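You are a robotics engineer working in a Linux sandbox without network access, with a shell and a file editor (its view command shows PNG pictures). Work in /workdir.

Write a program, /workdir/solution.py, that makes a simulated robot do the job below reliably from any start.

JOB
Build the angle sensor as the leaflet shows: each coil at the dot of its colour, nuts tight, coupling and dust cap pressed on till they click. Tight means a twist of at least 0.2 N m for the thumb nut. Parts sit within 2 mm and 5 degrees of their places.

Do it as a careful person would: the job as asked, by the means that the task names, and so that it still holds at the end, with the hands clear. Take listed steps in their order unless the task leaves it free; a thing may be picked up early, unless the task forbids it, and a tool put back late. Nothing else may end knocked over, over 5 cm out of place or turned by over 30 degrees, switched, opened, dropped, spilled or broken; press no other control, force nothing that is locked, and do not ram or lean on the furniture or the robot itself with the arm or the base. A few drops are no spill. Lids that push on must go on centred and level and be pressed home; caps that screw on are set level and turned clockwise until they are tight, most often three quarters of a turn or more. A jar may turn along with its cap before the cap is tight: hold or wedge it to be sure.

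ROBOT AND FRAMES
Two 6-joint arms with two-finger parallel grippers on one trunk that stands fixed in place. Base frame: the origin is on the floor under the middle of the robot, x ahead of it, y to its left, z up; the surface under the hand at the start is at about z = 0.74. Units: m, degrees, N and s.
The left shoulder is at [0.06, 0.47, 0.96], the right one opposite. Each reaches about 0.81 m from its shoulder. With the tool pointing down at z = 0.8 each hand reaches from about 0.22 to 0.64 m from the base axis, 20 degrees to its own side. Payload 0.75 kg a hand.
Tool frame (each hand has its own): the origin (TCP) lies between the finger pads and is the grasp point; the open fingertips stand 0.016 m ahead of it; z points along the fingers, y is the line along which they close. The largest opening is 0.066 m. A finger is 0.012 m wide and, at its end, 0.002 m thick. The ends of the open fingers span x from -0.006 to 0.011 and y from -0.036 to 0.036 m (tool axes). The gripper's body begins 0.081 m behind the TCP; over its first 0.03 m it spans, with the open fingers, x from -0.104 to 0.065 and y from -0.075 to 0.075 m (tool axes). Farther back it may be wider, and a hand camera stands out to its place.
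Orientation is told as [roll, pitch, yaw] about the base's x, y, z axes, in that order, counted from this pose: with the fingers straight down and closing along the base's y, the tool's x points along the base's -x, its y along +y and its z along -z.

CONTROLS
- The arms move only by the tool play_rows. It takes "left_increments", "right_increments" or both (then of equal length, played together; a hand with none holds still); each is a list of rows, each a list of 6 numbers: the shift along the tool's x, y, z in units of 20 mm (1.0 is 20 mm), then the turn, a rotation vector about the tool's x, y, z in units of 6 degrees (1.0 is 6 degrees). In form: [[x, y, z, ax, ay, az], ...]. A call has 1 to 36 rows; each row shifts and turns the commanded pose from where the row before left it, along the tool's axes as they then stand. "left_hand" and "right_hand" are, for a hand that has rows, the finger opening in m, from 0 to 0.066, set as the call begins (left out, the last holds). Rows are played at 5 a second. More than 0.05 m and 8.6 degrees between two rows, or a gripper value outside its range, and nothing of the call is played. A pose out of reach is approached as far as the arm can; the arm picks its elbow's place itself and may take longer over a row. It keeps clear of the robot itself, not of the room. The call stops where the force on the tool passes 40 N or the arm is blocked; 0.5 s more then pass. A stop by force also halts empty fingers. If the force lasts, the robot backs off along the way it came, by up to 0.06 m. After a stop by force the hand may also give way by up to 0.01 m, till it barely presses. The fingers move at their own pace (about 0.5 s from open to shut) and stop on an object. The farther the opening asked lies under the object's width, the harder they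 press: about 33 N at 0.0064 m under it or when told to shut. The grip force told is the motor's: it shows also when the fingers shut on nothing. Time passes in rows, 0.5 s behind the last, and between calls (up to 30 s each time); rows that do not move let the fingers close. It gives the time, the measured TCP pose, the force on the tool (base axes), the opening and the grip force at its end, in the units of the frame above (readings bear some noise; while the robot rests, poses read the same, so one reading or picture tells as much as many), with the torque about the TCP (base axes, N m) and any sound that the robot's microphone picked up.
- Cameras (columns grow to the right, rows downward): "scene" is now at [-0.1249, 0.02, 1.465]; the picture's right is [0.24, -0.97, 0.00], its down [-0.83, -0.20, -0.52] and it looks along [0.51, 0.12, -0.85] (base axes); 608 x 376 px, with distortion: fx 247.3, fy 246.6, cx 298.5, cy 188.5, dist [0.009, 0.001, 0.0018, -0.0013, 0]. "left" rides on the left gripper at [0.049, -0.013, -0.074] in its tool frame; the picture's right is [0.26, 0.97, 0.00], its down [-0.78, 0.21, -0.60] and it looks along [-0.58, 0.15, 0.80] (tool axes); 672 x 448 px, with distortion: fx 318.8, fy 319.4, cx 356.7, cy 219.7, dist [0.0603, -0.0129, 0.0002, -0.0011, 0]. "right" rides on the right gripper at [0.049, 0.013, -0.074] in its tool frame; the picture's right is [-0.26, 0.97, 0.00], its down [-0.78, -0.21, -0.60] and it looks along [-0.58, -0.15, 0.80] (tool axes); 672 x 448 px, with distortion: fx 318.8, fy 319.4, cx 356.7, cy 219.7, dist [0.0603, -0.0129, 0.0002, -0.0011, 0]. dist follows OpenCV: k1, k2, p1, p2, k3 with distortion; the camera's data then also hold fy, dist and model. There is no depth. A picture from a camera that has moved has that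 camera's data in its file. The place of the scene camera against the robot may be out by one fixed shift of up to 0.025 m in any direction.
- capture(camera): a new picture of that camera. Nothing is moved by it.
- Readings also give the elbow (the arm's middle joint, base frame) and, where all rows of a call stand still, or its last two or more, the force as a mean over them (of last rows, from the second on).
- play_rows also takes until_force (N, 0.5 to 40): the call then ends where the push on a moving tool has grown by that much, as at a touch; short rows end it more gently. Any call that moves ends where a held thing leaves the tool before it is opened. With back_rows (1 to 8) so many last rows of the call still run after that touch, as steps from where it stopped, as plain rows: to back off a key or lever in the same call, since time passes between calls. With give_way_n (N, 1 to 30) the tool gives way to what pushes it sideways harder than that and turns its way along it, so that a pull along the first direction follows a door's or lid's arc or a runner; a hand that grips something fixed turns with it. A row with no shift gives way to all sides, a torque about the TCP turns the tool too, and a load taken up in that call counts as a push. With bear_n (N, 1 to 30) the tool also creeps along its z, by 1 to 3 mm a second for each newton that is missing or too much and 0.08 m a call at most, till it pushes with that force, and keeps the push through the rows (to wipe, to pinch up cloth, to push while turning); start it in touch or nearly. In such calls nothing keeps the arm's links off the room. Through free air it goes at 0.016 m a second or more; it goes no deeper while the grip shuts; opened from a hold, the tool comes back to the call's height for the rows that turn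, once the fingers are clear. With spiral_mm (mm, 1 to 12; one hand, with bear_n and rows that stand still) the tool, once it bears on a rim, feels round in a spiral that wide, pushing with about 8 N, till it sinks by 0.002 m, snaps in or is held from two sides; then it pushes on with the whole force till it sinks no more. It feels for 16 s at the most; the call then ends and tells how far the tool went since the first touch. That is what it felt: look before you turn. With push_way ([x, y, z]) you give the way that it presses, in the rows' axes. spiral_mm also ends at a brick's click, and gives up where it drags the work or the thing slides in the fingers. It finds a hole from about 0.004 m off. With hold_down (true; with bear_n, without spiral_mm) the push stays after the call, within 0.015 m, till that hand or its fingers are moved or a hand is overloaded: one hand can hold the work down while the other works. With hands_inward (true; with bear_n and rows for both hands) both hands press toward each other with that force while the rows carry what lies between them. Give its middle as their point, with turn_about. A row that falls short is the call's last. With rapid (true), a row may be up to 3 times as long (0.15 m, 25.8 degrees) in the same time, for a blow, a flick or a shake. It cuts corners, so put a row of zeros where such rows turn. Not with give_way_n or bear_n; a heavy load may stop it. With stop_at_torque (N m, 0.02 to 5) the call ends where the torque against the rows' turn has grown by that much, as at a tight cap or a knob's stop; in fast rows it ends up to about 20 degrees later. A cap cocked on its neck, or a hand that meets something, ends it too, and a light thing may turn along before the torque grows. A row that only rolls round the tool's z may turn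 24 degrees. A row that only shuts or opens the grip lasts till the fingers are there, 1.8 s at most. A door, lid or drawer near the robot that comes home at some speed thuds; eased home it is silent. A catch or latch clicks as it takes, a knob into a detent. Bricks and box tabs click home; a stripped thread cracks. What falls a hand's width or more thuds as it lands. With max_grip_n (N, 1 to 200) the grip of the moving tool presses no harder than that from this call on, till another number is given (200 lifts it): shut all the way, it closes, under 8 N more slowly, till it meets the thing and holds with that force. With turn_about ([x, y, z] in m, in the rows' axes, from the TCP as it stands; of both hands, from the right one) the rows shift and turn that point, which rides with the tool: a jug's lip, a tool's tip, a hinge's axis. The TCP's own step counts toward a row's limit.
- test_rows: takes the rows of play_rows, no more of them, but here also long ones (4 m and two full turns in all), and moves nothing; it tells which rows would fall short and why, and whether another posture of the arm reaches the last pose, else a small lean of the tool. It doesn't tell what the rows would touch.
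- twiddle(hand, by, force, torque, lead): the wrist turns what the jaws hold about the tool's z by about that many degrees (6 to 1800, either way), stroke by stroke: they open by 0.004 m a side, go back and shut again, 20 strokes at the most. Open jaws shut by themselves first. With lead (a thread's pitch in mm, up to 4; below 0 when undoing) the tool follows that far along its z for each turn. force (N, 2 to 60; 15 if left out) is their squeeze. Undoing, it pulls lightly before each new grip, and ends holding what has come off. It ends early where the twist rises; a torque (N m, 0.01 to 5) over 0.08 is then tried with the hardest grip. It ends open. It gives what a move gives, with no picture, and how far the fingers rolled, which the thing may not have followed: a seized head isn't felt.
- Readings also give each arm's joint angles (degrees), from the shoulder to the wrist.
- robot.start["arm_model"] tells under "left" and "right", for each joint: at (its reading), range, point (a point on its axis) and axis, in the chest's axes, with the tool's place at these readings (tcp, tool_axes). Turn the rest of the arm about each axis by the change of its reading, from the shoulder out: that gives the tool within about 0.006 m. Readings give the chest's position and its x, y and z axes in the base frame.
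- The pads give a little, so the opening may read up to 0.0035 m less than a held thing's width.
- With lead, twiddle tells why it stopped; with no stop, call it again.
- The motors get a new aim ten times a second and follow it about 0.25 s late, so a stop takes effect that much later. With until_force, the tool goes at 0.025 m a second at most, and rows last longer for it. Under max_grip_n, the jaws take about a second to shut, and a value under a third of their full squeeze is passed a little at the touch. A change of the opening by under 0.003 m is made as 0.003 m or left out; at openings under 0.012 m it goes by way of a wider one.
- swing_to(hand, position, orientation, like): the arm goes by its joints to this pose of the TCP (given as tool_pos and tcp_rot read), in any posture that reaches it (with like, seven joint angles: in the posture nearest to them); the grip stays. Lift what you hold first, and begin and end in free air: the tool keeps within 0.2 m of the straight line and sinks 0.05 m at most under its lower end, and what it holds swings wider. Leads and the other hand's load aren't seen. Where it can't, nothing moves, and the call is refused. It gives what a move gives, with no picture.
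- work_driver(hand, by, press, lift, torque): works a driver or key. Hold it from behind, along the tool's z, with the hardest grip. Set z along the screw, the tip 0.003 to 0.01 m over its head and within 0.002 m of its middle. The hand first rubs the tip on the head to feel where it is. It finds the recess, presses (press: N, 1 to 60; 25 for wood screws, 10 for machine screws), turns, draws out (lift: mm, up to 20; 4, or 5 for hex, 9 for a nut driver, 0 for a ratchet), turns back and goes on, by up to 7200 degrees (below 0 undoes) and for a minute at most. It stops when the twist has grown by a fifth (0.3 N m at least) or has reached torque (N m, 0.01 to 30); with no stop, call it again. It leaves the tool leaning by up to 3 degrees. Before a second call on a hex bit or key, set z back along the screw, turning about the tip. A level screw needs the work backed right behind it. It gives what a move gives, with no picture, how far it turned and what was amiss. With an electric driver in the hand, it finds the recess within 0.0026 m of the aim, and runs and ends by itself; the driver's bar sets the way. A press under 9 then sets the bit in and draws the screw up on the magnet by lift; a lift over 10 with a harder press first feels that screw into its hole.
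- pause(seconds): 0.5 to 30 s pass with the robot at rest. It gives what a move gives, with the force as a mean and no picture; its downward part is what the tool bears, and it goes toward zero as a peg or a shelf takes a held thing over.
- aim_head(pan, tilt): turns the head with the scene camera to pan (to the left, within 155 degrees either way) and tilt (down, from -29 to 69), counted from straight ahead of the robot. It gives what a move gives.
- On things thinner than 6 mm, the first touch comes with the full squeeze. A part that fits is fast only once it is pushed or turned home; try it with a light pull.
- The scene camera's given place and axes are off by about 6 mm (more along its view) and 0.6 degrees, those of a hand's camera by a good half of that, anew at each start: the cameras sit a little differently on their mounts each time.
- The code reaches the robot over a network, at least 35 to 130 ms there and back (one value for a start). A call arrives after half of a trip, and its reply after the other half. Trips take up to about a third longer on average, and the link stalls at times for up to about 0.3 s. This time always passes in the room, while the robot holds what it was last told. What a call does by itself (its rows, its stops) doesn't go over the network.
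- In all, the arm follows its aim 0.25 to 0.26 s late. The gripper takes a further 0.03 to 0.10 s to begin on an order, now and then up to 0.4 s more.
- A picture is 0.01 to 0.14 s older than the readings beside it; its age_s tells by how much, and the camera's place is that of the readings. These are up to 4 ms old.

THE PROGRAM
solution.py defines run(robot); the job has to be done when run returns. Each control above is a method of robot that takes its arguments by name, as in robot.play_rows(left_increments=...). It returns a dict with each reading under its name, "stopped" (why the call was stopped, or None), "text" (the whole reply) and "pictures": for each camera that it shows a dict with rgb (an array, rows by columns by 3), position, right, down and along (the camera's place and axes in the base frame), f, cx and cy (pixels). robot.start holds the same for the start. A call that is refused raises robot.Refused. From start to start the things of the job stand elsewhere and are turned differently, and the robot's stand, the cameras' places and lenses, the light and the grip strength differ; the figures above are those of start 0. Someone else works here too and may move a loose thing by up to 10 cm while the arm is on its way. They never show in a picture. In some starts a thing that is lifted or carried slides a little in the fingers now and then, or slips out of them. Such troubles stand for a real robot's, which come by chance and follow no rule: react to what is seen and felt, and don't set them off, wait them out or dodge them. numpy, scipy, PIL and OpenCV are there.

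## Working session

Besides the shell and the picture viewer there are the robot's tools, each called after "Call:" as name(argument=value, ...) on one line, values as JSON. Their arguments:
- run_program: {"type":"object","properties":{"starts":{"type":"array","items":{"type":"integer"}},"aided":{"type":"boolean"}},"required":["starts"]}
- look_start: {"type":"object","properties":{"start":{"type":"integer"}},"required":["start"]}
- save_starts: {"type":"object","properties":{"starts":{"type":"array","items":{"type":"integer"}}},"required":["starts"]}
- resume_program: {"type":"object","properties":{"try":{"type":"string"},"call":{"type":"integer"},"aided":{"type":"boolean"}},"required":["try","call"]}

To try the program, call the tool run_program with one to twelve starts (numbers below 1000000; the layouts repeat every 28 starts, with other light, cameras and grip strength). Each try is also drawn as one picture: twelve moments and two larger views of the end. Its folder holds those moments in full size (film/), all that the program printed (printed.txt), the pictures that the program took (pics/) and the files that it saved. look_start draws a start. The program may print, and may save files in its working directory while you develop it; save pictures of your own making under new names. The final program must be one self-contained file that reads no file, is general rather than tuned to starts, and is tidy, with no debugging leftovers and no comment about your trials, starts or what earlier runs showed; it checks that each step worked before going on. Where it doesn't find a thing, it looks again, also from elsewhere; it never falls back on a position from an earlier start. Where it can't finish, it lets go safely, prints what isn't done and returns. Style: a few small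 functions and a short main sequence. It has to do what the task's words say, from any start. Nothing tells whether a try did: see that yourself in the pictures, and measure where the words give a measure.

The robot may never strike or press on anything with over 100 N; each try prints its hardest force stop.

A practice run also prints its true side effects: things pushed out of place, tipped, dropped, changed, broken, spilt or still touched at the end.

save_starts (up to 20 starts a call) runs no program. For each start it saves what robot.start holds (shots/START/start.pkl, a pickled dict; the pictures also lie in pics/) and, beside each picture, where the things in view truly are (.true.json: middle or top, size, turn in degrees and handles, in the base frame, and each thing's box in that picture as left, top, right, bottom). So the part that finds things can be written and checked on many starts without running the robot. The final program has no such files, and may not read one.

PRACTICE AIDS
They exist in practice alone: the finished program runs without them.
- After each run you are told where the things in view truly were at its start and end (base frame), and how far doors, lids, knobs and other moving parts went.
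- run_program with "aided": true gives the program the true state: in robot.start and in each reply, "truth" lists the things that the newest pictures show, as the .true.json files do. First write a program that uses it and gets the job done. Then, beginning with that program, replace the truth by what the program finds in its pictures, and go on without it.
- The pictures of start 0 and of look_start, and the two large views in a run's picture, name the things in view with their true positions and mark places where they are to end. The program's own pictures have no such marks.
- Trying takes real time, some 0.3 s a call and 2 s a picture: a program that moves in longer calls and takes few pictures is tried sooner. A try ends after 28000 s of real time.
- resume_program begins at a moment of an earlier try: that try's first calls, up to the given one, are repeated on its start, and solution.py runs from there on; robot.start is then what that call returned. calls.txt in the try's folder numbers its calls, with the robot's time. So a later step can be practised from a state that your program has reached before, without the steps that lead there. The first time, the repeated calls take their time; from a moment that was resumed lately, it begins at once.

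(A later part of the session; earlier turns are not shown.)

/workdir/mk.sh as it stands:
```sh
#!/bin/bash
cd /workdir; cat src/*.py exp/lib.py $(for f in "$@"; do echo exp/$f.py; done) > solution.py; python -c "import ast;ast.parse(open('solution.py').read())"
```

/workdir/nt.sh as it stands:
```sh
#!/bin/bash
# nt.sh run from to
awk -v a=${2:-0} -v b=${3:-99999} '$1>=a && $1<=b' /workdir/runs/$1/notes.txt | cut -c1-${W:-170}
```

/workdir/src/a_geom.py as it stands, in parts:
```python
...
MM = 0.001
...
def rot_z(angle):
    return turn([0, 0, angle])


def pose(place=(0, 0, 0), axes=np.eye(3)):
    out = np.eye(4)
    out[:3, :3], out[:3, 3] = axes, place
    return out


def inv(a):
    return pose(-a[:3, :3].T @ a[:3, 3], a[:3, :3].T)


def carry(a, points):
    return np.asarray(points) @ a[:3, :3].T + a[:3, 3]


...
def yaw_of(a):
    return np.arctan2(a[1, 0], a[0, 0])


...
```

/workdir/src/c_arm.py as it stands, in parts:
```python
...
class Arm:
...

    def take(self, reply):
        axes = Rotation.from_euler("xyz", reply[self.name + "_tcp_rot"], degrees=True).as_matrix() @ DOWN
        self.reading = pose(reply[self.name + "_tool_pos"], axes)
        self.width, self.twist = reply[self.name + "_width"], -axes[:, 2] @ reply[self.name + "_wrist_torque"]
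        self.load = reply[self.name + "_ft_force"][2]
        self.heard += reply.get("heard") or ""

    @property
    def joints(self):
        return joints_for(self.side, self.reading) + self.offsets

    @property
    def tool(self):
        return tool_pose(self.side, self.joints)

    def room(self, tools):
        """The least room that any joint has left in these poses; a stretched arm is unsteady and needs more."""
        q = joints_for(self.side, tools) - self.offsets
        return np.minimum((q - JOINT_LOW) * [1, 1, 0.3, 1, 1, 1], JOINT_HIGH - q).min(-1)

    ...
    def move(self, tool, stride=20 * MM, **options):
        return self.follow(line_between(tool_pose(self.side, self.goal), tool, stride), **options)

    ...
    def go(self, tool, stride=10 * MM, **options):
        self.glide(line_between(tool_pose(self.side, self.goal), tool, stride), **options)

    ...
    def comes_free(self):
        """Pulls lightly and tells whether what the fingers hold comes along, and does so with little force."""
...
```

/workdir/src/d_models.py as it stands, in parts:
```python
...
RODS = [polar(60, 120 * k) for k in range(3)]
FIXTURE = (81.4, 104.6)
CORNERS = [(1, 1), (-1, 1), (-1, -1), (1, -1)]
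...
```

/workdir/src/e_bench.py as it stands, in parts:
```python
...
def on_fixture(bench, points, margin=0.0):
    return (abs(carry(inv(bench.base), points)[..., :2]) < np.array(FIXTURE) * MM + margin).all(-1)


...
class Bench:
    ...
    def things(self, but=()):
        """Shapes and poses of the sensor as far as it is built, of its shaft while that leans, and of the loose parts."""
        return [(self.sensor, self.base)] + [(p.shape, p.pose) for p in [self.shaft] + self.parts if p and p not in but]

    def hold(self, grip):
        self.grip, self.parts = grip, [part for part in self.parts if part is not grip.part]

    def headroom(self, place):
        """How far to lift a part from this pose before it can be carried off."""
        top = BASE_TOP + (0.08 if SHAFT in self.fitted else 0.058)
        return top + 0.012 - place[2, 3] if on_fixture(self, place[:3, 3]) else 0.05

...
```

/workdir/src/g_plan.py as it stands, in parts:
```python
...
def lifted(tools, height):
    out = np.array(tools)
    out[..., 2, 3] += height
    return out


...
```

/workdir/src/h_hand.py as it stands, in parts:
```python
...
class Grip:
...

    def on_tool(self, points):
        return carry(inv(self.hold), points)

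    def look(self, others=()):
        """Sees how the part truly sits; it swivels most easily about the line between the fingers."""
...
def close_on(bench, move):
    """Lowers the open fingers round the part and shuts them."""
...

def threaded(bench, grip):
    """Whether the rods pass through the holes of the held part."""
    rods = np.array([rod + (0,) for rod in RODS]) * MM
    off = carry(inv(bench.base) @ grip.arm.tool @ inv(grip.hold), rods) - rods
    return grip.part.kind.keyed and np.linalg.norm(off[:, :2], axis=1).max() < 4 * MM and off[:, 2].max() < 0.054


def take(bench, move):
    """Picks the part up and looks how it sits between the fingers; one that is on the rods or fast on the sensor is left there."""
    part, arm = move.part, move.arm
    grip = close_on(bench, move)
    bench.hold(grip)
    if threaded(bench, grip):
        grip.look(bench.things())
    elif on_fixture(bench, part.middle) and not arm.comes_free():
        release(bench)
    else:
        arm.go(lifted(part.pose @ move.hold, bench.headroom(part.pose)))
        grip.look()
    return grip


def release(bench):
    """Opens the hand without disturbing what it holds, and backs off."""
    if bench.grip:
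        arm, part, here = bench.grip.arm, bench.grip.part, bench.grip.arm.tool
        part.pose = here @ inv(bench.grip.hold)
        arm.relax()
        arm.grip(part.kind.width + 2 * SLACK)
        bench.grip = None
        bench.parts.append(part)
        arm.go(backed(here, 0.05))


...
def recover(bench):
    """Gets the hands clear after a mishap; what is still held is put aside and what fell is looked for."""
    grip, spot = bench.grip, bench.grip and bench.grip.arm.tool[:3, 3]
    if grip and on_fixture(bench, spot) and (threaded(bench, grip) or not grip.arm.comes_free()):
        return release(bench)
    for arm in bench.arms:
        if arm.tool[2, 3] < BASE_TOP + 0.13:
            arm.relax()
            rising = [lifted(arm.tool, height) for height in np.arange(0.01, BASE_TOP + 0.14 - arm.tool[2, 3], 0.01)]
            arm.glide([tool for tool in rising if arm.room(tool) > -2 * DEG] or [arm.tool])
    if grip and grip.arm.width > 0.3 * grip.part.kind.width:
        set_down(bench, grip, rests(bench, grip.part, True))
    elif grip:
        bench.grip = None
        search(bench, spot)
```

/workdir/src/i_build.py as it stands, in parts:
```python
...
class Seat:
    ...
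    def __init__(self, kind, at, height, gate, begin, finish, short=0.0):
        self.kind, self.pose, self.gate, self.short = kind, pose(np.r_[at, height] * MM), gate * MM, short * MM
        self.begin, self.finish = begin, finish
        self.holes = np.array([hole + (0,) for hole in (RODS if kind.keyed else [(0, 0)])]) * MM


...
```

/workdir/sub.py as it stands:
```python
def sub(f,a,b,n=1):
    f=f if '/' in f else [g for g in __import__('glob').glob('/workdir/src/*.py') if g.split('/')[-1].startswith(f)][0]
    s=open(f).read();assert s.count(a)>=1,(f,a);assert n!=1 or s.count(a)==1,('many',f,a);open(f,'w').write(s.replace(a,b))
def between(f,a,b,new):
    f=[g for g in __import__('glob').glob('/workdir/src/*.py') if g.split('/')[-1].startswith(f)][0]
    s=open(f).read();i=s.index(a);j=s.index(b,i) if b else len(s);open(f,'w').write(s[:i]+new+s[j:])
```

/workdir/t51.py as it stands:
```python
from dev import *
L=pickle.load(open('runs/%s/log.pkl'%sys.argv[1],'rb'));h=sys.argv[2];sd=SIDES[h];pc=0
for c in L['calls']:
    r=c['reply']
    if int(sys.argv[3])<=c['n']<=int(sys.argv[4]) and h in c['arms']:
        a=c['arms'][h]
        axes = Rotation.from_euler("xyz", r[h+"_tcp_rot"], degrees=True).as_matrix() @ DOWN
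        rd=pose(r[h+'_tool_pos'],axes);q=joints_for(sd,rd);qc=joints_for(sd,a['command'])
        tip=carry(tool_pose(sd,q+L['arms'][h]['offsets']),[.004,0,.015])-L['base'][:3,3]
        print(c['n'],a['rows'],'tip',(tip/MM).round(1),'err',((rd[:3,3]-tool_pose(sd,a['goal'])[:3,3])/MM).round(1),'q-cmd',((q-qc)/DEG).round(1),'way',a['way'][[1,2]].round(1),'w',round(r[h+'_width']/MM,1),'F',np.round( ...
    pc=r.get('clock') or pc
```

```bash
cd /workdir && W=150 ./nt.sh 062_start85 400 | grep -v -E "travel|sensor" | head -90; ls runs/062_start85 runs/062_start85/pics | head -30; cat show.py | head -30
```

```text
400 held 0.64 155 [-0.1,-0.2,0.1,0.0,0.0,0.1]
400   true-mine [0.2,-1.0,0.5] tilt 0 0.4
407 held 0.62 155 [0.0,0.1,-0.1,-0.1,-0.0,-0.0]
407   true-mine [0.2,-0.7,0.5] tilt 0 0.1
412 !! Trying again: dropped on purpose
422 found circuit board 0.82 [423.8,1.6,823.8] 11
424 lean 0.19 213 [0.1,-0.2,-0.0,0.4,-0.4,0.0]
424 route circuit board 1 left 0.2 5.0 0.11 0.0976493
426 loose 0.82 0 [-1.1,-0.3,0.3,0.1,0.2,0.0]
432 gripped 16.8 [0.1,0.3,-0.3] q3 74.28
435 held 0.65 157 [0.1,-0.6,0.4,-0.2,-0.0,0.4]
438 held 0.7 157 [-0.0,-0.0,0.0,-0.0,0.0,-0.0]
438   true-mine [0.3,0.6,0.4] tilt 1 0.1
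442 held 0.69 157 [0.0,-0.0,-0.0,0.0,-0.0,0.0]
442   true-mine [0.0,0.2,0.7] tilt 0 0.4
444  peck 0 [-0.8,0.6] -0.3 dz -5.9
445 lower [0.1,0.2,-0.5]
446 held 0.67 138 [-0.3,-0.1,-0.2,0.1,-0.5,0.3]
446   true-mine [0.6,1.0,0.2] tilt 0 0.4
451 SEATED? 0.74 300 [-0.2,0.2,-0.5,0.1,0.1,-0.3] free 0.74 300 [-0.2,0.2,-0.6,0.1,-0.0,-0.3] true [0.5,0.1,0.3] 0
451 ===== 12 end plate t 672 cpu 11 rss [242,166]
453 lean 0.43 95 [0.1,-0.3,0.2,0.2,0.1,0.0]
453 route end plate 1 right 0.23 10.0 0.04 0.19351329
456 loose 0.71 0 [0.6,0.6,0.1,0.1,0.3,0.1]
459 gripped 41.3 [0.5,-0.5,0.5] q3 86.92
461 held 0.51 260 [0.2,-0.3,-0.2,0.1,-0.0,0.3]
464 held 0.61 260 [0.0,0.0,0.0,0.1,-0.1,0.1]
464   true-mine [0.2,-0.7,-0.3] tilt 0 0.2
469 held 0.63 260 [-0.0,-0.0,0.0,-0.0,0.1,-0.0]
469   true-mine [-0.1,-0.4,0.2] tilt 0 0.1
474 !! Trying again: dropped on purpose
483 found end plate 0.64 [421.4,-2.6,825.0] 7
485 lean 0.27 92 [-0.0,0.0,-0.2,-0.1,-0.3,0.0]
485 route end plate 1 right 0.33 10.0 0.13 0.19351329
487 loose 0.71 0 [-0.1,0.2,-0.0,-0.2,0.2,0.0]
490 gripped 41.3 [-0.4,-0.3,-0.8] q3 66.94
499 SEATED? 0.16 293 [0.2,0.7,0.2,-0.2,-0.1,-0.0] free 0.6 300 [-1.8,1.2,14.0,6.6,-3.9,1.9] true [-2.6,-0.1,14.0] 8
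501 SEATED? 0.19 321 [0.5,0.1,0.2,-0.1,0.1,-0.0] free 0.56 335 [-2.3,1.1,14.2,6.7,-4.1,2.2] true [-3.1,-0.3,14.4] 8
501 !! The end plate is not in its seat yet.
503 lean 0.3 91 [0.0,0.0,-0.0,0.7,-0.4,-0.0]
503 route end plate 1 right 0.33 10.0 0.13 0.19351329
505 loose 0.7 0 [0.4,0.3,-0.0,-0.2,0.2,-0.0]
510 gripped 41.3 [0.5,0.5,0.2] q3 66.67
519 SEATED? 0.17 292 [0.2,0.6,0.2,-0.1,-0.1,0.0] free 0.58 305 [-1.5,1.1,14.1,6.5,-3.9,1.5] true [-2.6,0.0,14.2] 8
521 SEATED? 0.18 321 [0.6,-0.2,0.2,-0.0,0.0,-0.0] free 0.57 333 [-2.0,0.7,14.2,6.7,-4.1,1.7] true [-2.9,-0.5,14.1] 8
521 !! The end plate is not in its seat yet.
523 lean 0.26 86 [-0.1,-0.0,-0.1,-0.7,-4.6,0.0]
523 route end plate 1 right 0.33 10.0 0.13 0.19351329
525 loose 0.67 0 [-0.1,0.7,-0.1,-0.3,0.1,-0.1]
530 gripped 41.3 [-0.1,0.4,-0.6] q3 66.96
539 SEATED? 0.17 292 [-0.1,0.9,0.2,-0.2,-0.2,-0.0] free 0.61 301 [-2.5,1.5,14.2,6.7,-4.1,2.5] true [-2.9,-0.1,14.1] 8
541 SEATED? 0.19 321 [0.1,0.2,0.2,-0.2,-0.1,0.0] free 0.56 333 [-2.6,1.1,14.0,6.9,-4.2,2.7] true [-2.9,-0.8,14.3] 8
541 !! The end plate is not in its seat yet.
543 lean 0.26 95 [0.0,-0.1,-0.0,0.3,0.4,0.0]
543 route end plate 1 right 0.33 10.0 0.13 0.19351329
545 loose 0.68 0 [0.2,0.7,-0.2,-0.3,0.1,-0.1]
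549 gripped 41.3 [0.6,-0.1,0.5] q3 67.28
558 SEATED? 0.13 293 [-0.0,0.0,-0.0,0.0,0.1,-0.0] free 0.61 301 [-2.6,1.4,14.4,6.6,-4.0,2.5] true [-2.9,-0.1,14.3] 8
560 SEATED? 0.2 323 [0.1,0.2,0.2,-0.3,-0.0,0.1] free 0.59 331 [-2.6,1.1,14.2,6.7,-4.1,2.6] true [-3.1,-0.0,14.5] 8
560 !! The end plate is not in its seat yet.
562 lean 0.28 96 [-0.2,-0.0,-0.1,0.4,1.0,0.0]
562 route end plate 1 right 0.33 10.0 0.13 0.19351329
564 loose 0.69 0 [0.3,0.5,-0.1,-0.2,0.0,-0.1]
568 gripped 41.3 [-0.3,0.8,-0.2] q3 66.81
577 SEATED? 0.1 291 [-0.1,0.3,-0.0,-0.2,0.0,0.0] free 0.23 293 [0.3,0.2,0.8,-6.1,-1.9,-0.1] true [-3.6,-0.0,14.1] 8
579 SEATED? 0.16 323 [0.0,0.2,0.1,-0.2,-0.1,0.0] free 0.32 340 [-0.5,0.7,7.3,-0.5,-2.3,-0.1] true [-3.6,0.0,13.9] 8
579 !! The end plate is not in its seat yet.
581 lean 0.28 96 [0.2,-0.3,0.1,0.2,0.5,-0.0]
581 route end plate 1 right 0.32 10.0 0.13 0.19351329
583 loose 0.38 0 [-1.4,1.1,1.9,2.4,-2.4,1.2]
593 found end plate 0.67 [420.1,-1.9,825.3] 8
593 route end plate 1 right 0.33 10.0 0.13 0.19351329
595 loose 0.7 0 [0.1,0.1,-0.3,-0.2,0.2,0.0]
601 gripped 41.3 [0.3,0.4,-0.0] q3 67.1
610 SEATED? 0.11 289 [-0.2,0.0,0.0,0.1,-0.1,0.0] free 0.6 299 [-2.7,1.6,14.1,6.6,-4.0,3.1] true [-3.5,0.2,14.0] 8
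612 SEATED? 0.19 319 [-0.1,0.5,0.1,-0.4,0.2,-0.0] free 0.57 331 [-2.8,1.5,14.1,6.6,-4.0,3.2] true [-3.7,-0.1,13.8] 8
612 !! The end plate is not in its seat yet.
614 lean 0.29 96 [0.1,-0.1,0.1,0.6,2.2,0.0]
614 route end plate 1 right 0.32 10.0 0.13 0.19351329
616 loose 0.69 0 [-0.5,0.3,-0.3,-0.2,-0.0,-0.0]
622 gripped 41.3 [0.1,-0.2,-0.9] q3 67.2
631 SEATED? 0.12 291 [-0.1,0.3,0.1,0.2,-0.1,-0.0] free 0.6 298 [-2.8,1.5,14.1,6.6,-4.0,3.0] true [-3.5,-0.3,13.9] 8
633 SEATED? 0.19 321 [0.1,0.6,0.1,-0.3,0.1,-0.0] free 0.57 336 [-2.9,1.5,14.1,6.6,-4.0,3.2] true [-3.8,-0.4,13.8] 8
633 !! The end plate is not in its seat yet.
runs/062_start85:
calls.txt
ck387.pkl
ck451.pkl
ck633.pkl
film
film.png
log.pkl
notes.txt
pics
printed.txt
solution.py

runs/062_start85/pics:
430_left.json
430_left.png
432_left.json
432_left.png
436_right.json
436_right.png
441_right.json
441_right.png
444_right.json
444_right.png
451_right.json
451_right.png
460_left.json
460_left.png
462_left.json
462_left.png
# show.py RUN n[:tag] ... : logged pictures with fitted outlines
from dev import *
import re
exec(open('exp/lib.py').read());print=_print
class R: start=None;Refused=None
K={k.name:k for k in KINDS};ims=[];crop=None;s=2
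for a in sys.argv[1:]:
    if a[0]=='c': crop=int(a[1:]);continue
    if a[0]=='s': s=float(a[1:]);continue
    if 'start' in a:
        run=a;L=pickle.load(open(f'runs/{run}/log.pkl','rb'));cks=sorted(int(re.findall(r'ck(\d+)',f)[0]) for f in glob.glob(f'runs/{run}/ck*.pkl'));continue
    n=int(a.rstrip('r'));D=[d for d in L['log'] if d['n']==n];d0=[d for d in D if 'pic' in d][0]
    p=dict(d0['pic']);p['rgb']=cv2.imdecode(p['rgb'],1);v=View(p,d0['camera']);v.free=cv2.imdecode(d0['free'],0)
    b=restore(R,run,max([c for c in cks if c<n] or cks[:1]));items=[]
    for d in D:
        if d.get('fit') is not None: items.append((b.sensor if d['tag'] in('sensor','base') else K[d['kind']].shape,d['fit'][0]))
    im=draw(v,[] if a[-1]=='r' else items,s)
    if crop and items:
        c=v.pixels(carry(items[-1][1],items[-1][0].middle))*s;im=cv2.getRectSubPix(im,(crop,crop),tuple(map(float,np.rint(c))))
    cv2.putText(im,run[-2:]+':'+a,(5,20),0,.7,(0,0,255),2);ims.append(im)
w=max(1,min(len(ims),1400//ims[0].shape[1]));ims+=[0*ims[0]]*(-len(ims)%w)
cv2.imwrite('v/a.png',np.vstack([np.hstack(ims[k:k+w]) for k in range(0,len(ims),w)]))
```

```bash
cd /workdir && cat > ed.py <<'EOF'
from sub import *
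between('h',"def threaded(","def release(",'''def threaded(bench, grip):
    """Whether the rods pass through the holes of the held part."""
    off = carry(inv(bench.base) @ grip.place, ROD_HOLES) - ROD_HOLES
    return grip.part.kind.keyed and np.linalg.norm(off[:, :2], axis=1).max() < 4 * MM and off[:, 2].max() < 0.054


def level_out(grip):
    """Raises the low side of the held board or plate, which jams on a rod while it is cocked."""
    arm, place = grip.arm, grip.place
    arm.goal = arm.joints
    arm.move(pose(np.r_[place[:2, 3], carry(place, ROD_HOLES)[:, 2].max()], rot_z(yaw_of(place))) @ grip.hold, 2 * MM)


def take(bench, move):
    """Picks the part up and looks how it sits between the fingers; one that is on the rods or fast on the sensor is left there."""
    part, arm, astray = move.part, move.arm, on_fixture(bench, move.part.middle)
    grip = close_on(bench, move)
    bench.hold(grip)
    if astray and part.kind.keyed:
        level_out(grip)
    if threaded(bench, grip):
        grip.look(bench.things())
    elif astray and not arm.comes_free():
        release(bench)
    else:
        arm.go(lifted(arm.tool if astray else part.pose @ move.hold, bench.headroom(part.pose)))
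        grip.look()
    return grip


''')
sub('h','''    def on_tool(self, points):''','''    @property
    def place(self):
        return self.arm.tool @ inv(self.hold)

    def on_tool(self, points):''')
sub('h',"part.pose = here @ inv(bench.grip.hold)","part.pose = bench.grip.place")
sub('d','''FIXTURE = (81.4''','''ROD_HOLES = np.array([rod + (0,) for rod in RODS]) * MM
FIXTURE = (81.4''')
sub('i',"self.holes = np.array([hole + (0,) for hole in (RODS if kind.keyed else [(0, 0)])]) * MM","self.holes = ROD_HOLES if kind.keyed else np.zeros((1, 3))")
EOF
python ed.py; ./mk.sh drop
```

```text
(no output)
```

Call:
resume_program(try="058_start85", call=387, aided=true)

```text
start 85: the program ran to its end; ended at 833 s after 189 calls; force stops 0; side effects: none; picture: runs/063_start85/film.png
truly, at the start (base frame, m): coil middle [0.369, 0.243, 0.759], turned -94.0 degrees; coil middle [0.464, 0.355, 0.753], turned 166.0 degrees; coil middle [0.313, 0.199, 0.759], turned -102.0 degrees; coil middle [0.474, 0.163, 0.753], turned 158.0 degrees; coil middle [0.312, 0.278, 0.759], turned 95.0 degrees; coil middle [0.296, 0.423, 0.753], turned 149.0 degrees; ball bearing middle [0.224, 0.002, 0.745], turned 36.0 degrees; ball bearing middle [0.456, -0.387, 0.745], turned 57.0 degrees; magnet shaft middle [0.437, 0.312, 0.759], turned 94.0 degrees; spacer middle [0.397, 0.156, 0.759], turned 80.0 degrees; spacer middle [0.545, 0.126, 0.759], turned 67.0 degrees; spacer middle [0.629, 0.275, 0.759], turned 45.0 degrees; round circuit board middle [0.325, -0.333, 0.763], turned -150.0 degrees; end plate middle [0.517, -0.258, 0.751], turned -91.0 degrees; thumb nut middle [0.295, 0.107, 0.747], turned -100.0 degrees; thumb nut middle [0.292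, 0.004, 0.747], turned -148.0 degrees
truly, at the end (base frame, m): ball bearing middle [0.224, 0.002, 0.745], turned 36.0 degrees; magnet shaft middle [0.42, 0.0, 0.8], turned 42.0 degrees; spacer middle [0.39, 0.051, 0.779], turned 57.0 degrees; spacer middle [0.39, -0.052, 0.779], turned 5.0 degrees; round circuit board middle [0.42, 0.0, 0.811], turned -90.0 degrees; end plate middle [0.42, 0.0, 0.811], turned -90.0 degrees; thumb nut middle [0.295, 0.107, 0.747], turned -100.0 degrees; thumb nut middle [0.292, 0.004, 0.747], turned -148.0 degrees; thumb nut middle [0.242, -0.085, 0.747], turned -93.0 degrees; shaft coupling middle [0.288, -0.066, 0.748], turned -83.0 degrees; dust cap middle [0.552, -0.103, 0.747], turned 77.0 degrees
fitted 13 cpu 28 rss [242, 175]
```

Call:
resume_program(try="058_start99", call=357, aided=true)

```text
start 99: the program ran to its end; ended at 736 s after 121 calls; force stops 0; side effects: none; picture: runs/064_start99/film.png
truly, at the start (base frame, m): coil middle [0.446, 0.438, 0.752], turned 98.0 degrees; coil middle [0.329, 0.531, 0.753], turned -27.0 degrees; coil middle [0.291, 0.393, 0.753], turned -104.0 degrees; coil middle [0.339, 0.25, 0.753], turned -98.0 degrees; coil middle [0.316, 0.467, 0.759], turned 65.0 degrees; coil middle [0.426, 0.533, 0.753], turned -112.0 degrees; ball bearing middle [0.626, 0.075, 0.745], turned 127.0 degrees; ball bearing middle [0.377, -0.235, 0.745], turned 115.0 degrees; magnet shaft middle [0.524, 0.338, 0.779], turned -75.0 degrees; spacer middle [0.396, 0.286, 0.746], turned -170.0 degrees; spacer middle [0.459, 0.48, 0.759], turned -123.0 degrees; spacer middle [0.373, 0.111, 0.759], turned 62.0 degrees; round circuit board middle [0.372, -0.164, 0.763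], turned 99.0 degrees; end plate middle [0.545, -0.198, 0.751], turned -175.0 degrees; thumb nut middle [0.288, 0.275, 0.747], turned -91.0 degrees; thumb nut middle [0.292, 0.124, 0.747], turned -143.0 degrees
truly, at the end (base frame, m): ball bearing middle [0.377, -0.234, 0.745], turned 115.0 degrees; magnet shaft middle [0.47, 0.15, 0.8], turned -32.0 degrees; spacer middle [0.44, 0.098, 0.779], turned 30.0 degrees; round circuit board middle [0.47, 0.15, 0.811], turned -90.0 degrees; end plate middle [0.471, 0.149, 0.811], turned -90.0 degrees; thumb nut middle [0.288, 0.275, 0.747], turned -91.0 degrees; thumb nut middle [0.292, 0.124, 0.747], turned -143.0 degrees; thumb nut middle [0.3, 0.182, 0.747], turned -90.0 degrees; shaft coupling middle [0.29, -0.047, 0.748], turned -112.0 degrees; dust cap middle [0.447, -0.034, 0.747], turned 18.0 degrees; angle sensor housing middle [0.47, 0.15, 0.785], turned -90.0 degrees
fitted 13 cpu 16 rss [270, 181]
```

```bash
cd /workdir && for r in 063_start85 064_start99; do W=130 ./nt.sh $r 0 | grep -E "!!|found|ledge|lower|SEATED|=====|STOP|gripped|peck" | sed 's/SEATED.*true/SEATED/' ; done
```

```text
387 ===== 11 circuit board t 0 cpu 0 rss [180,117]
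395 gripped 16.8 [0.9,0.3,-0.7] q3 133.16
412 !! Trying again: dropped on purpose
421 found circuit board 0.84 [424.2,1.3,823.6] 12
428 gripped 16.8 [0.4,-0.8,0.7] q3 55.87
441  peck 0 [-1.1,0.2] -0.2 dz -5.5
442 lower [0.5,0.1,0.9]
448 SEATED [-0.0,-1.1,0.3] 0
448 ===== 12 end plate t 673 cpu 10 rss [242,166]
456 gripped 41.3 [-0.5,-0.5,-0.1] q3 87.66
470 !! Trying again: dropped on purpose
479 found end plate 0.65 [421.6,-2.8,825.2] 7
486 gripped 41.3 [0.2,-0.2,0.3] q3 66.7
496 SEATED [-2.7,-2.1,18.0] 0
498 SEATED [-3.0,-1.8,18.3] 0
498 !! The end plate is not in its seat yet.
505 gripped 41.3 [-1.0,-1.1,0.3] q3 55.05
515 SEATED [-3.8,-5.1,18.3] 0
517 SEATED [-4.2,-5.1,18.3] 0
517 !! The end plate is not in its seat yet.
524 gripped 41.3 [-0.1,0.4,-0.3] q3 56.1
534 SEATED [-5.6,-6.9,17.1] 2
536 SEATED [-6.2,-7.2,17.3] 2
536 !! The end plate is not in its seat yet.
544 gripped 41.3 [0.4,-0.4,-0.8] q3 55.89
561  peck 0 [-0.8,-0.2] 0.4 dz -6.0
562 lower [0.4,1.0,4.9]
563 lower [0.3,1.1,4.5]
564 ledge [8.4,4.8,2.3]
568  peck 0 [-0.5,-0.7] -0.0 dz -4.7
569 lower [0.6,0.8,-0.9]
575 SEATED [-0.1,-0.0,0.6] 0
357 ===== 11 circuit board t 0 cpu 0 rss [179,117]
369 gripped 16.6 [0.8,-0.5,0.1] q3 46.27
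387 !! Trying again: dropped on purpose
397 found circuit board 0.88 [462.8,150.9,810.1] 0
407 gripped 16.6 [1.6,-0.2,2.4] q3 86.72
414 SEATED [-0.1,0.4,-0.2] 0
414 ===== 12 end plate t 644 cpu 8 rss [270,179]
422 gripped 41.0 [1.0,1.0,-0.6] q3 70.85
441 !! Trying again: dropped on purpose
449 found end plate 0.8 [464.8,152.8,829.0] 0
456 gripped 41.2 [-0.3,0.5,-0.0] q3 74.1
470  peck 0 [1.2,-0.3] -0.4 dz -6.3
471 lower [1.0,-0.7,-0.2]
477 SEATED [1.1,-1.1,-0.6] 0
```

Call:
resume_program(try="058_start88", call=371, aided=true)

```text
start 88: the program ran to its end; ended at 849 s after 183 calls; force stops 0; side effects: none; picture: runs/065_start88/film.png
truly, at the start (base frame, m): coil middle [0.422, 0.423, 0.759], turned -98.0 degrees; coil middle [0.328, 0.5, 0.753], turned 78.0 degrees; coil middle [0.336, 0.347, 0.753], turned -52.0 degrees; coil middle [0.418, 0.361, 0.759], turned -141.0 degrees; coil middle [0.367, 0.423, 0.759], turned 33.0 degrees; coil middle [0.47, 0.378, 0.759], turned 36.0 degrees; ball bearing middle [0.624, 0.499, 0.745], turned 130.0 degrees; ball bearing middle [0.652, 0.113, 0.745], turned -70.0 degrees; magnet shaft middle [0.39, 0.223, 0.779], turned 5.0 degrees; spacer middle [0.567, 0.299, 0.759], turned 131.0 degrees; spacer middle [0.506, 0.329, 0.759], turned -74.0 degrees; spacer middle [0.637, 0.214, 0.759], turned 2.0 degrees; round circuit board middle [0.411, -0.239, 0.759], turned 172.0 degrees; end plate middle [0.614, -0.248, 0.751], turned -164.0 degrees; thumb nut middle [0.324, 0.271, 0.747], turned -33.0 degrees; thumb nut middle [0.331, 0.213, 0.747], turned 4.0 degrees
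truly, at the end (base frame, m): ball bearing middle [0.624, 0.499, 0.745], turned 130.0 degrees; magnet shaft middle [0.52, 0.148, 0.801], turned 83.0 degrees; round circuit board middle [0.52, 0.149, 0.811], turned -90.0 degrees; end plate middle [0.52, 0.15, 0.811], turned -90.0 degrees; thumb nut middle [0.324, 0.271, 0.747], turned -33.0 degrees; thumb nut middle [0.331, 0.213, 0.747], turned 4.0 degrees; thumb nut middle [0.348, 0.055, 0.747], turned -9.0 degrees; shaft coupling middle [0.413, 0.029, 0.748], turned -19.0 degrees; dust cap middle [0.357, -0.024, 0.747], turned -83.0 degrees
fitted 13 cpu 25 rss [235, 174]
```

Call:
resume_program(try="058_start105", call=423, aided=true)

```text
start 105: the program ran to its end; ended at 1052 s after 208 calls; force stops 0; side effects: none; picture: runs/066_start105/film.png
truly, at the start (base frame, m): coil middle [0.331, 0.346, 0.759], turned -87.0 degrees; coil middle [0.257, 0.515, 0.753], turned 6.0 degrees; coil middle [0.25, 0.227, 0.753], turned -42.0 degrees; coil middle [0.323, 0.296, 0.759], turned 39.0 degrees; coil middle [0.263, 0.385, 0.759], turned 8.0 degrees; coil middle [0.445, 0.298, 0.753], turned -18.0 degrees; ball bearing middle [0.475, 0.504, 0.745], turned -5.0 degrees; ball bearing middle [0.432, -0.216, 0.745], turned 177.0 degrees; magnet shaft middle [0.534, 0.48, 0.779], turned 2.0 degrees; spacer middle [0.522, 0.324, 0.765], turned -18.0 degrees; spacer middle [0.329, 0.229, 0.746], turned 171.0 degrees; spacer middle [0.402, 0.329, 0.746], turned 90.0 degrees; round circuit board middle [0.337, -0.295, 0.759], turned 161.0 degrees; end plate middle [0.609, -0.19, 0.751], turned 31.0 degrees; thumb nut middle [0.251, 0.144, 0.747], turned 58.0 degrees; thumb nut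 middle [0.282, 0.06, 0.747], turned -94.0 degrees
truly, at the end (base frame, m): ball bearing middle [0.432, -0.216, 0.745], turned 177.0 degrees; magnet shaft middle [0.42, 0.1, 0.8], turned 14.0 degrees; round circuit board middle [0.42, 0.1, 0.811], turned -90.0 degrees; end plate middle [0.42, 0.101, 0.811], turned -90.0 degrees; thumb nut middle [0.251, 0.144, 0.747], turned 58.0 degrees; thumb nut middle [0.282, 0.06, 0.747], turned -94.0 degrees; thumb nut middle [0.255, -0.095, 0.747], turned 112.0 degrees; shaft coupling middle [0.287, 0.012, 0.748], turned 49.0 degrees; dust cap middle [0.355, -0.088, 0.747], turned 127.0 degrees
fitted 13 cpu 32 rss [272, 178]
```

```bash
cd /workdir && for r in 065_start88 066_start105; do W=130 ./nt.sh $r 0 | grep -E "!!|found|ledge|lower|SEATED|=====|STOP|gripped|peck" | sed 's/SEATED.*true/SEATED/' | cut -c1-70; done; python t51.py 063_start85 right 486 492;python t51.py 063_start85 right 505 511; python t51.py 064_start99 left 407 411;python t51.py 064_start99 right 407 411
```

```text
371 ===== 11 circuit board t 0 cpu 1 rss [179,117]
381 gripped 16.7 [0.7,0.3,0.5] q3 104.5
397 gripped 16.5 [1.5,0.3,0.3] q3 39.8
414 !! Trying again: dropped on purpose
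423 found circuit board 0.82 [518.3,143.9,829.8] 0
433 gripped 16.5 [-0.1,1.4,-1.7] q3 69.06
447  peck 0 [0.6,-1.0] -0.1 dz -7.4
448 lower [1.7,-1.6,9.3]
449 lower [1.6,-1.8,9.3]
450 ledge [13.8,9.7,10.1]
454  peck 0 [0.4,-0.9] -0.3 dz -6.8
455 lower [0.9,-1.0,-0.2]
461 SEATED [0.1,0.1,0.0] 0
461 ===== 12 end plate t 721 cpu 13 rss [235,172]
469 gripped 41.3 [0.9,-0.3,0.1] q3 77.28
487 gripped 40.8 [1.0,-0.7,1.9] q3 45.73
502 !! Trying again: dropped on purpose
520 found end plate 0.72 [524.3,141.0,826.4] 4
528 gripped 41.3 [0.0,0.1,-0.4] q3 56.9
546  peck 0 [-1.3,0.5] -0.1 dz -5.9
547 lower [1.4,-0.4,-0.4]
553 SEATED [0.5,0.2,-0.1] 0
423 ===== 11 circuit board t 0 cpu 1 rss [179,117]
437 gripped 16.6 [0.4,-0.9,-0.1] q3 117.03
456 !! Trying again: dropped on purpose
465 found circuit board 0.88 [421.7,106.4,827.5] 6
475 gripped 16.6 [-0.5,-0.3,0.5] q3 92.03
488  peck 0 [1.0,-0.3] -0.1 dz -4.0
489 lower [1.0,-0.8,8.4]
490 lower [0.6,-1.2,6.1]
491 lower [0.8,-1.4,6.0]
492 ledge [10.9,10.1,3.8]
496  peck 0 [-0.0,-0.9] 0.1 dz -3.6
497 lower [-0.1,-0.3,1.2]
503 SEATED [0.4,0.4,0.7] 0
503 ===== 12 end plate t 854 cpu 9 rss [242,180]
511 gripped 41.2 [2.2,0.5,-0.3] q3 46.0
529 gripped 41.2 [-0.1,0.7,-0.5] q3 107.38
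546 !! Trying again: dropped on purpose
556 found end plate 0.75 [428.1,104.2,828.0] 0
567 gripped 40.7 [1.4,-0.3,0.9] q3 72.4
577 SEATED [-2.6,2.4,17.7] 0
579 SEATED [-0.5,1.8,17.5] 0
579 !! The end plate is not in its seat yet.
586 gripped 40.7 [-0.6,0.1,-1.5] q3 74.06
596 SEATED [-2.4,4.7,17.5] 0
598 SEATED [-2.6,3.8,17.3] 0
598 !! The end plate is not in its seat yet.
605 gripped 40.7 [0.5,0.1,-1.1] q3 74.62
623  peck 0 [0.6,-0.7] -0.0 dz -4.2
624 lower [-0.1,-0.3,0.2]
630 SEATED [0.2,0.9,-0.4] 0
486 1 tip [-1.9 -0.1 69.5] err [-0.3  0.5  0.1] q-cmd [-0.2  0.5  0.9  0.1  0.3  0.1] way [ 1. -1.] w 41.3 F [-5 -8  2] dt 1.0 {'hand': 0.0} 
487 3 tip [-1.2  0.9 72.6] err [-0.3 -0.7 -1.1] q-cmd [-0.3  0.6  1.1  0.1 -0.  -0.5] way [ 1. -1.] w 41.3 F [ -8 -10  -1] dt 1.1 {} 
488 3 tip [-2.4 -0.5 74. ] err [-1.2 -1.1 -4.6] q-cmd [-0.1  2.9  0.7 -0.3  0.4  0. ] way [-1. -1.] w 41.3 F [ 1  1 -7] dt 1.2 {} 
489 2 tip [-2.   0.  75.6] err [-0.8 -0.6 -4. ] q-cmd [-0.1  2.9  0.5 -0.3  0.5  0.1] way [-1. -1.] w 41.3 F [ 0  0 -6] dt 0.9 {} 
490 2 tip [-2.3 -1.1 75.6] err [-0.3 -1.1  0. ] q-cmd [-0.   1.4  0.6 -0.1  0.4  0. ] way [-0.  0.] w 41.3 F [-5 -6 -2] dt 0.9 {} 
491 2 tip [-2.5 -1.1 75.6] err [-0.2 -0.  -0. ] q-cmd [ 0.   1.4  0.7  0.  -0.   0. ] way [ 0. -0.] w 41.3 F [ 0  0 -1] dt 1.0 {} 
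492 1 tip [-3.5 -2.3 75.3] err [-1.1 -1.1 -0.3] q-cmd [0.  1.4 0.7 0.  0.4 0. ] way [ 0. -0.] w 50.3 F [-6 -8 -2] dt 0.9 {'hand': 0.05} 
505 1 tip [-3.7 -2.2 73.2] err [-0.1 -0.3 -0.4] q-cmd [-0.1  0.4  0.5 -0.2  0.1  0.2] way [1. 1.] w 41.3 F [-8 -9  2] dt 1.4 {'hand': 0.0} 
506 1 tip [-3.9 -2.5 73.2] err [-0.2 -0.2 -0. ] q-cmd [-0.2  1.3  0.1 -0.   0.4 -0. ] way [0.3 1. ] w 41.3 F [4 5 2] dt 0.8 {} 
507 3 tip [-5.1 -4.4 73.9] err [-1.2 -1.8 -5.3] q-cmd [-0.2  2.6  1.4 -0.1 -0.2 -0. ] way [-1. -1.] w 41.3 F [ 1  1 -7] dt 1.1 {} 
508 2 tip [-5.1 -4.3 74.7] err [-1.2 -1.7 -5.5] q-cmd [-0.2  2.6  1.4 -0.1 -0.2 -0. ] way [-1. -1.] w 41.3 F [ 0  0 -6] dt 1.0 {} 
509 2 tip [-4.4 -4.7 74.5] err [ 0.7 -0.3 -0.2] q-cmd [ 0.   1.5  0.5 -0.2  0.1  0. ] way [-0.  0.] w 41.3 F [ 4  5 -1] dt 0.9 {} 
510 2 tip [-4.4 -4.7 74.5] err [0. 0. 0.] q-cmd [ 0.   1.4  0.6 -0.   0.  -0. ] way [0. 0.] w 41.3 F [ 5  5 -1] dt 1.0 {} 
511 1 tip [-5.1 -5.6 74.3] err [-0.7 -0.9 -0.2] q-cmd [-0.   1.4  0.7 -0.   0.3 -0. ] way [0. 0.] w 50.3 F [-4 -6 -1] dt 1.2 {'hand': 0.05} 
407 1 tip [-43.9  -1.   46.8] err [ 0.2 -0.3  0.2] q-cmd [-0.3  1.7  0.2 -0.  -0.   0.2] way [-0.9  1. ] w 16.6 F [ 6 -5 -1] dt 0.9 {'hand': 0.0} 
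408 1 tip [-44.3  -0.6  46.7] err [-0.4  0.4 -0.4] q-cmd [-0.2  0.4  0.9  0.  -0.1  0.1] way [ 1. -1.] w 16.6 F [-5  6  2] dt 0.8 {} 
410 2 tip [-44.3  -0.6  46.7] err [ 0. -0.  0.] q-cmd [ 0.   1.2  0.5 -0.   0.  -0.1] way [-0.  0.] w 16.6 F [-4  3  1] dt 1.0 {} 
411 1 tip [-44.7  -0.3  46.7] err [-0.4  0.3  0. ] q-cmd [ 0.   1.2  0.5 -0.   0.2 -0.1] way [-0.  0.] w 26.6 F [-3  2  0] dt 1.0 {'hand': 0.026000000000000002} 
```

```bash
cd /workdir && cat > ed.py <<'EOF'
from sub import *
sub('h',"    elif astray and not arm.comes_free():","    elif astray and not part.kind.keyed and not arm.comes_free():")
sub('h',"(threaded(bench, grip) or not grip.arm.comes_free())","(threaded(bench, grip) if grip.part.kind.keyed else not grip.arm.comes_free())")
EOF
python ed.py; cp -r src src_old6; ./mk.sh full
```

```text
(no output)
```

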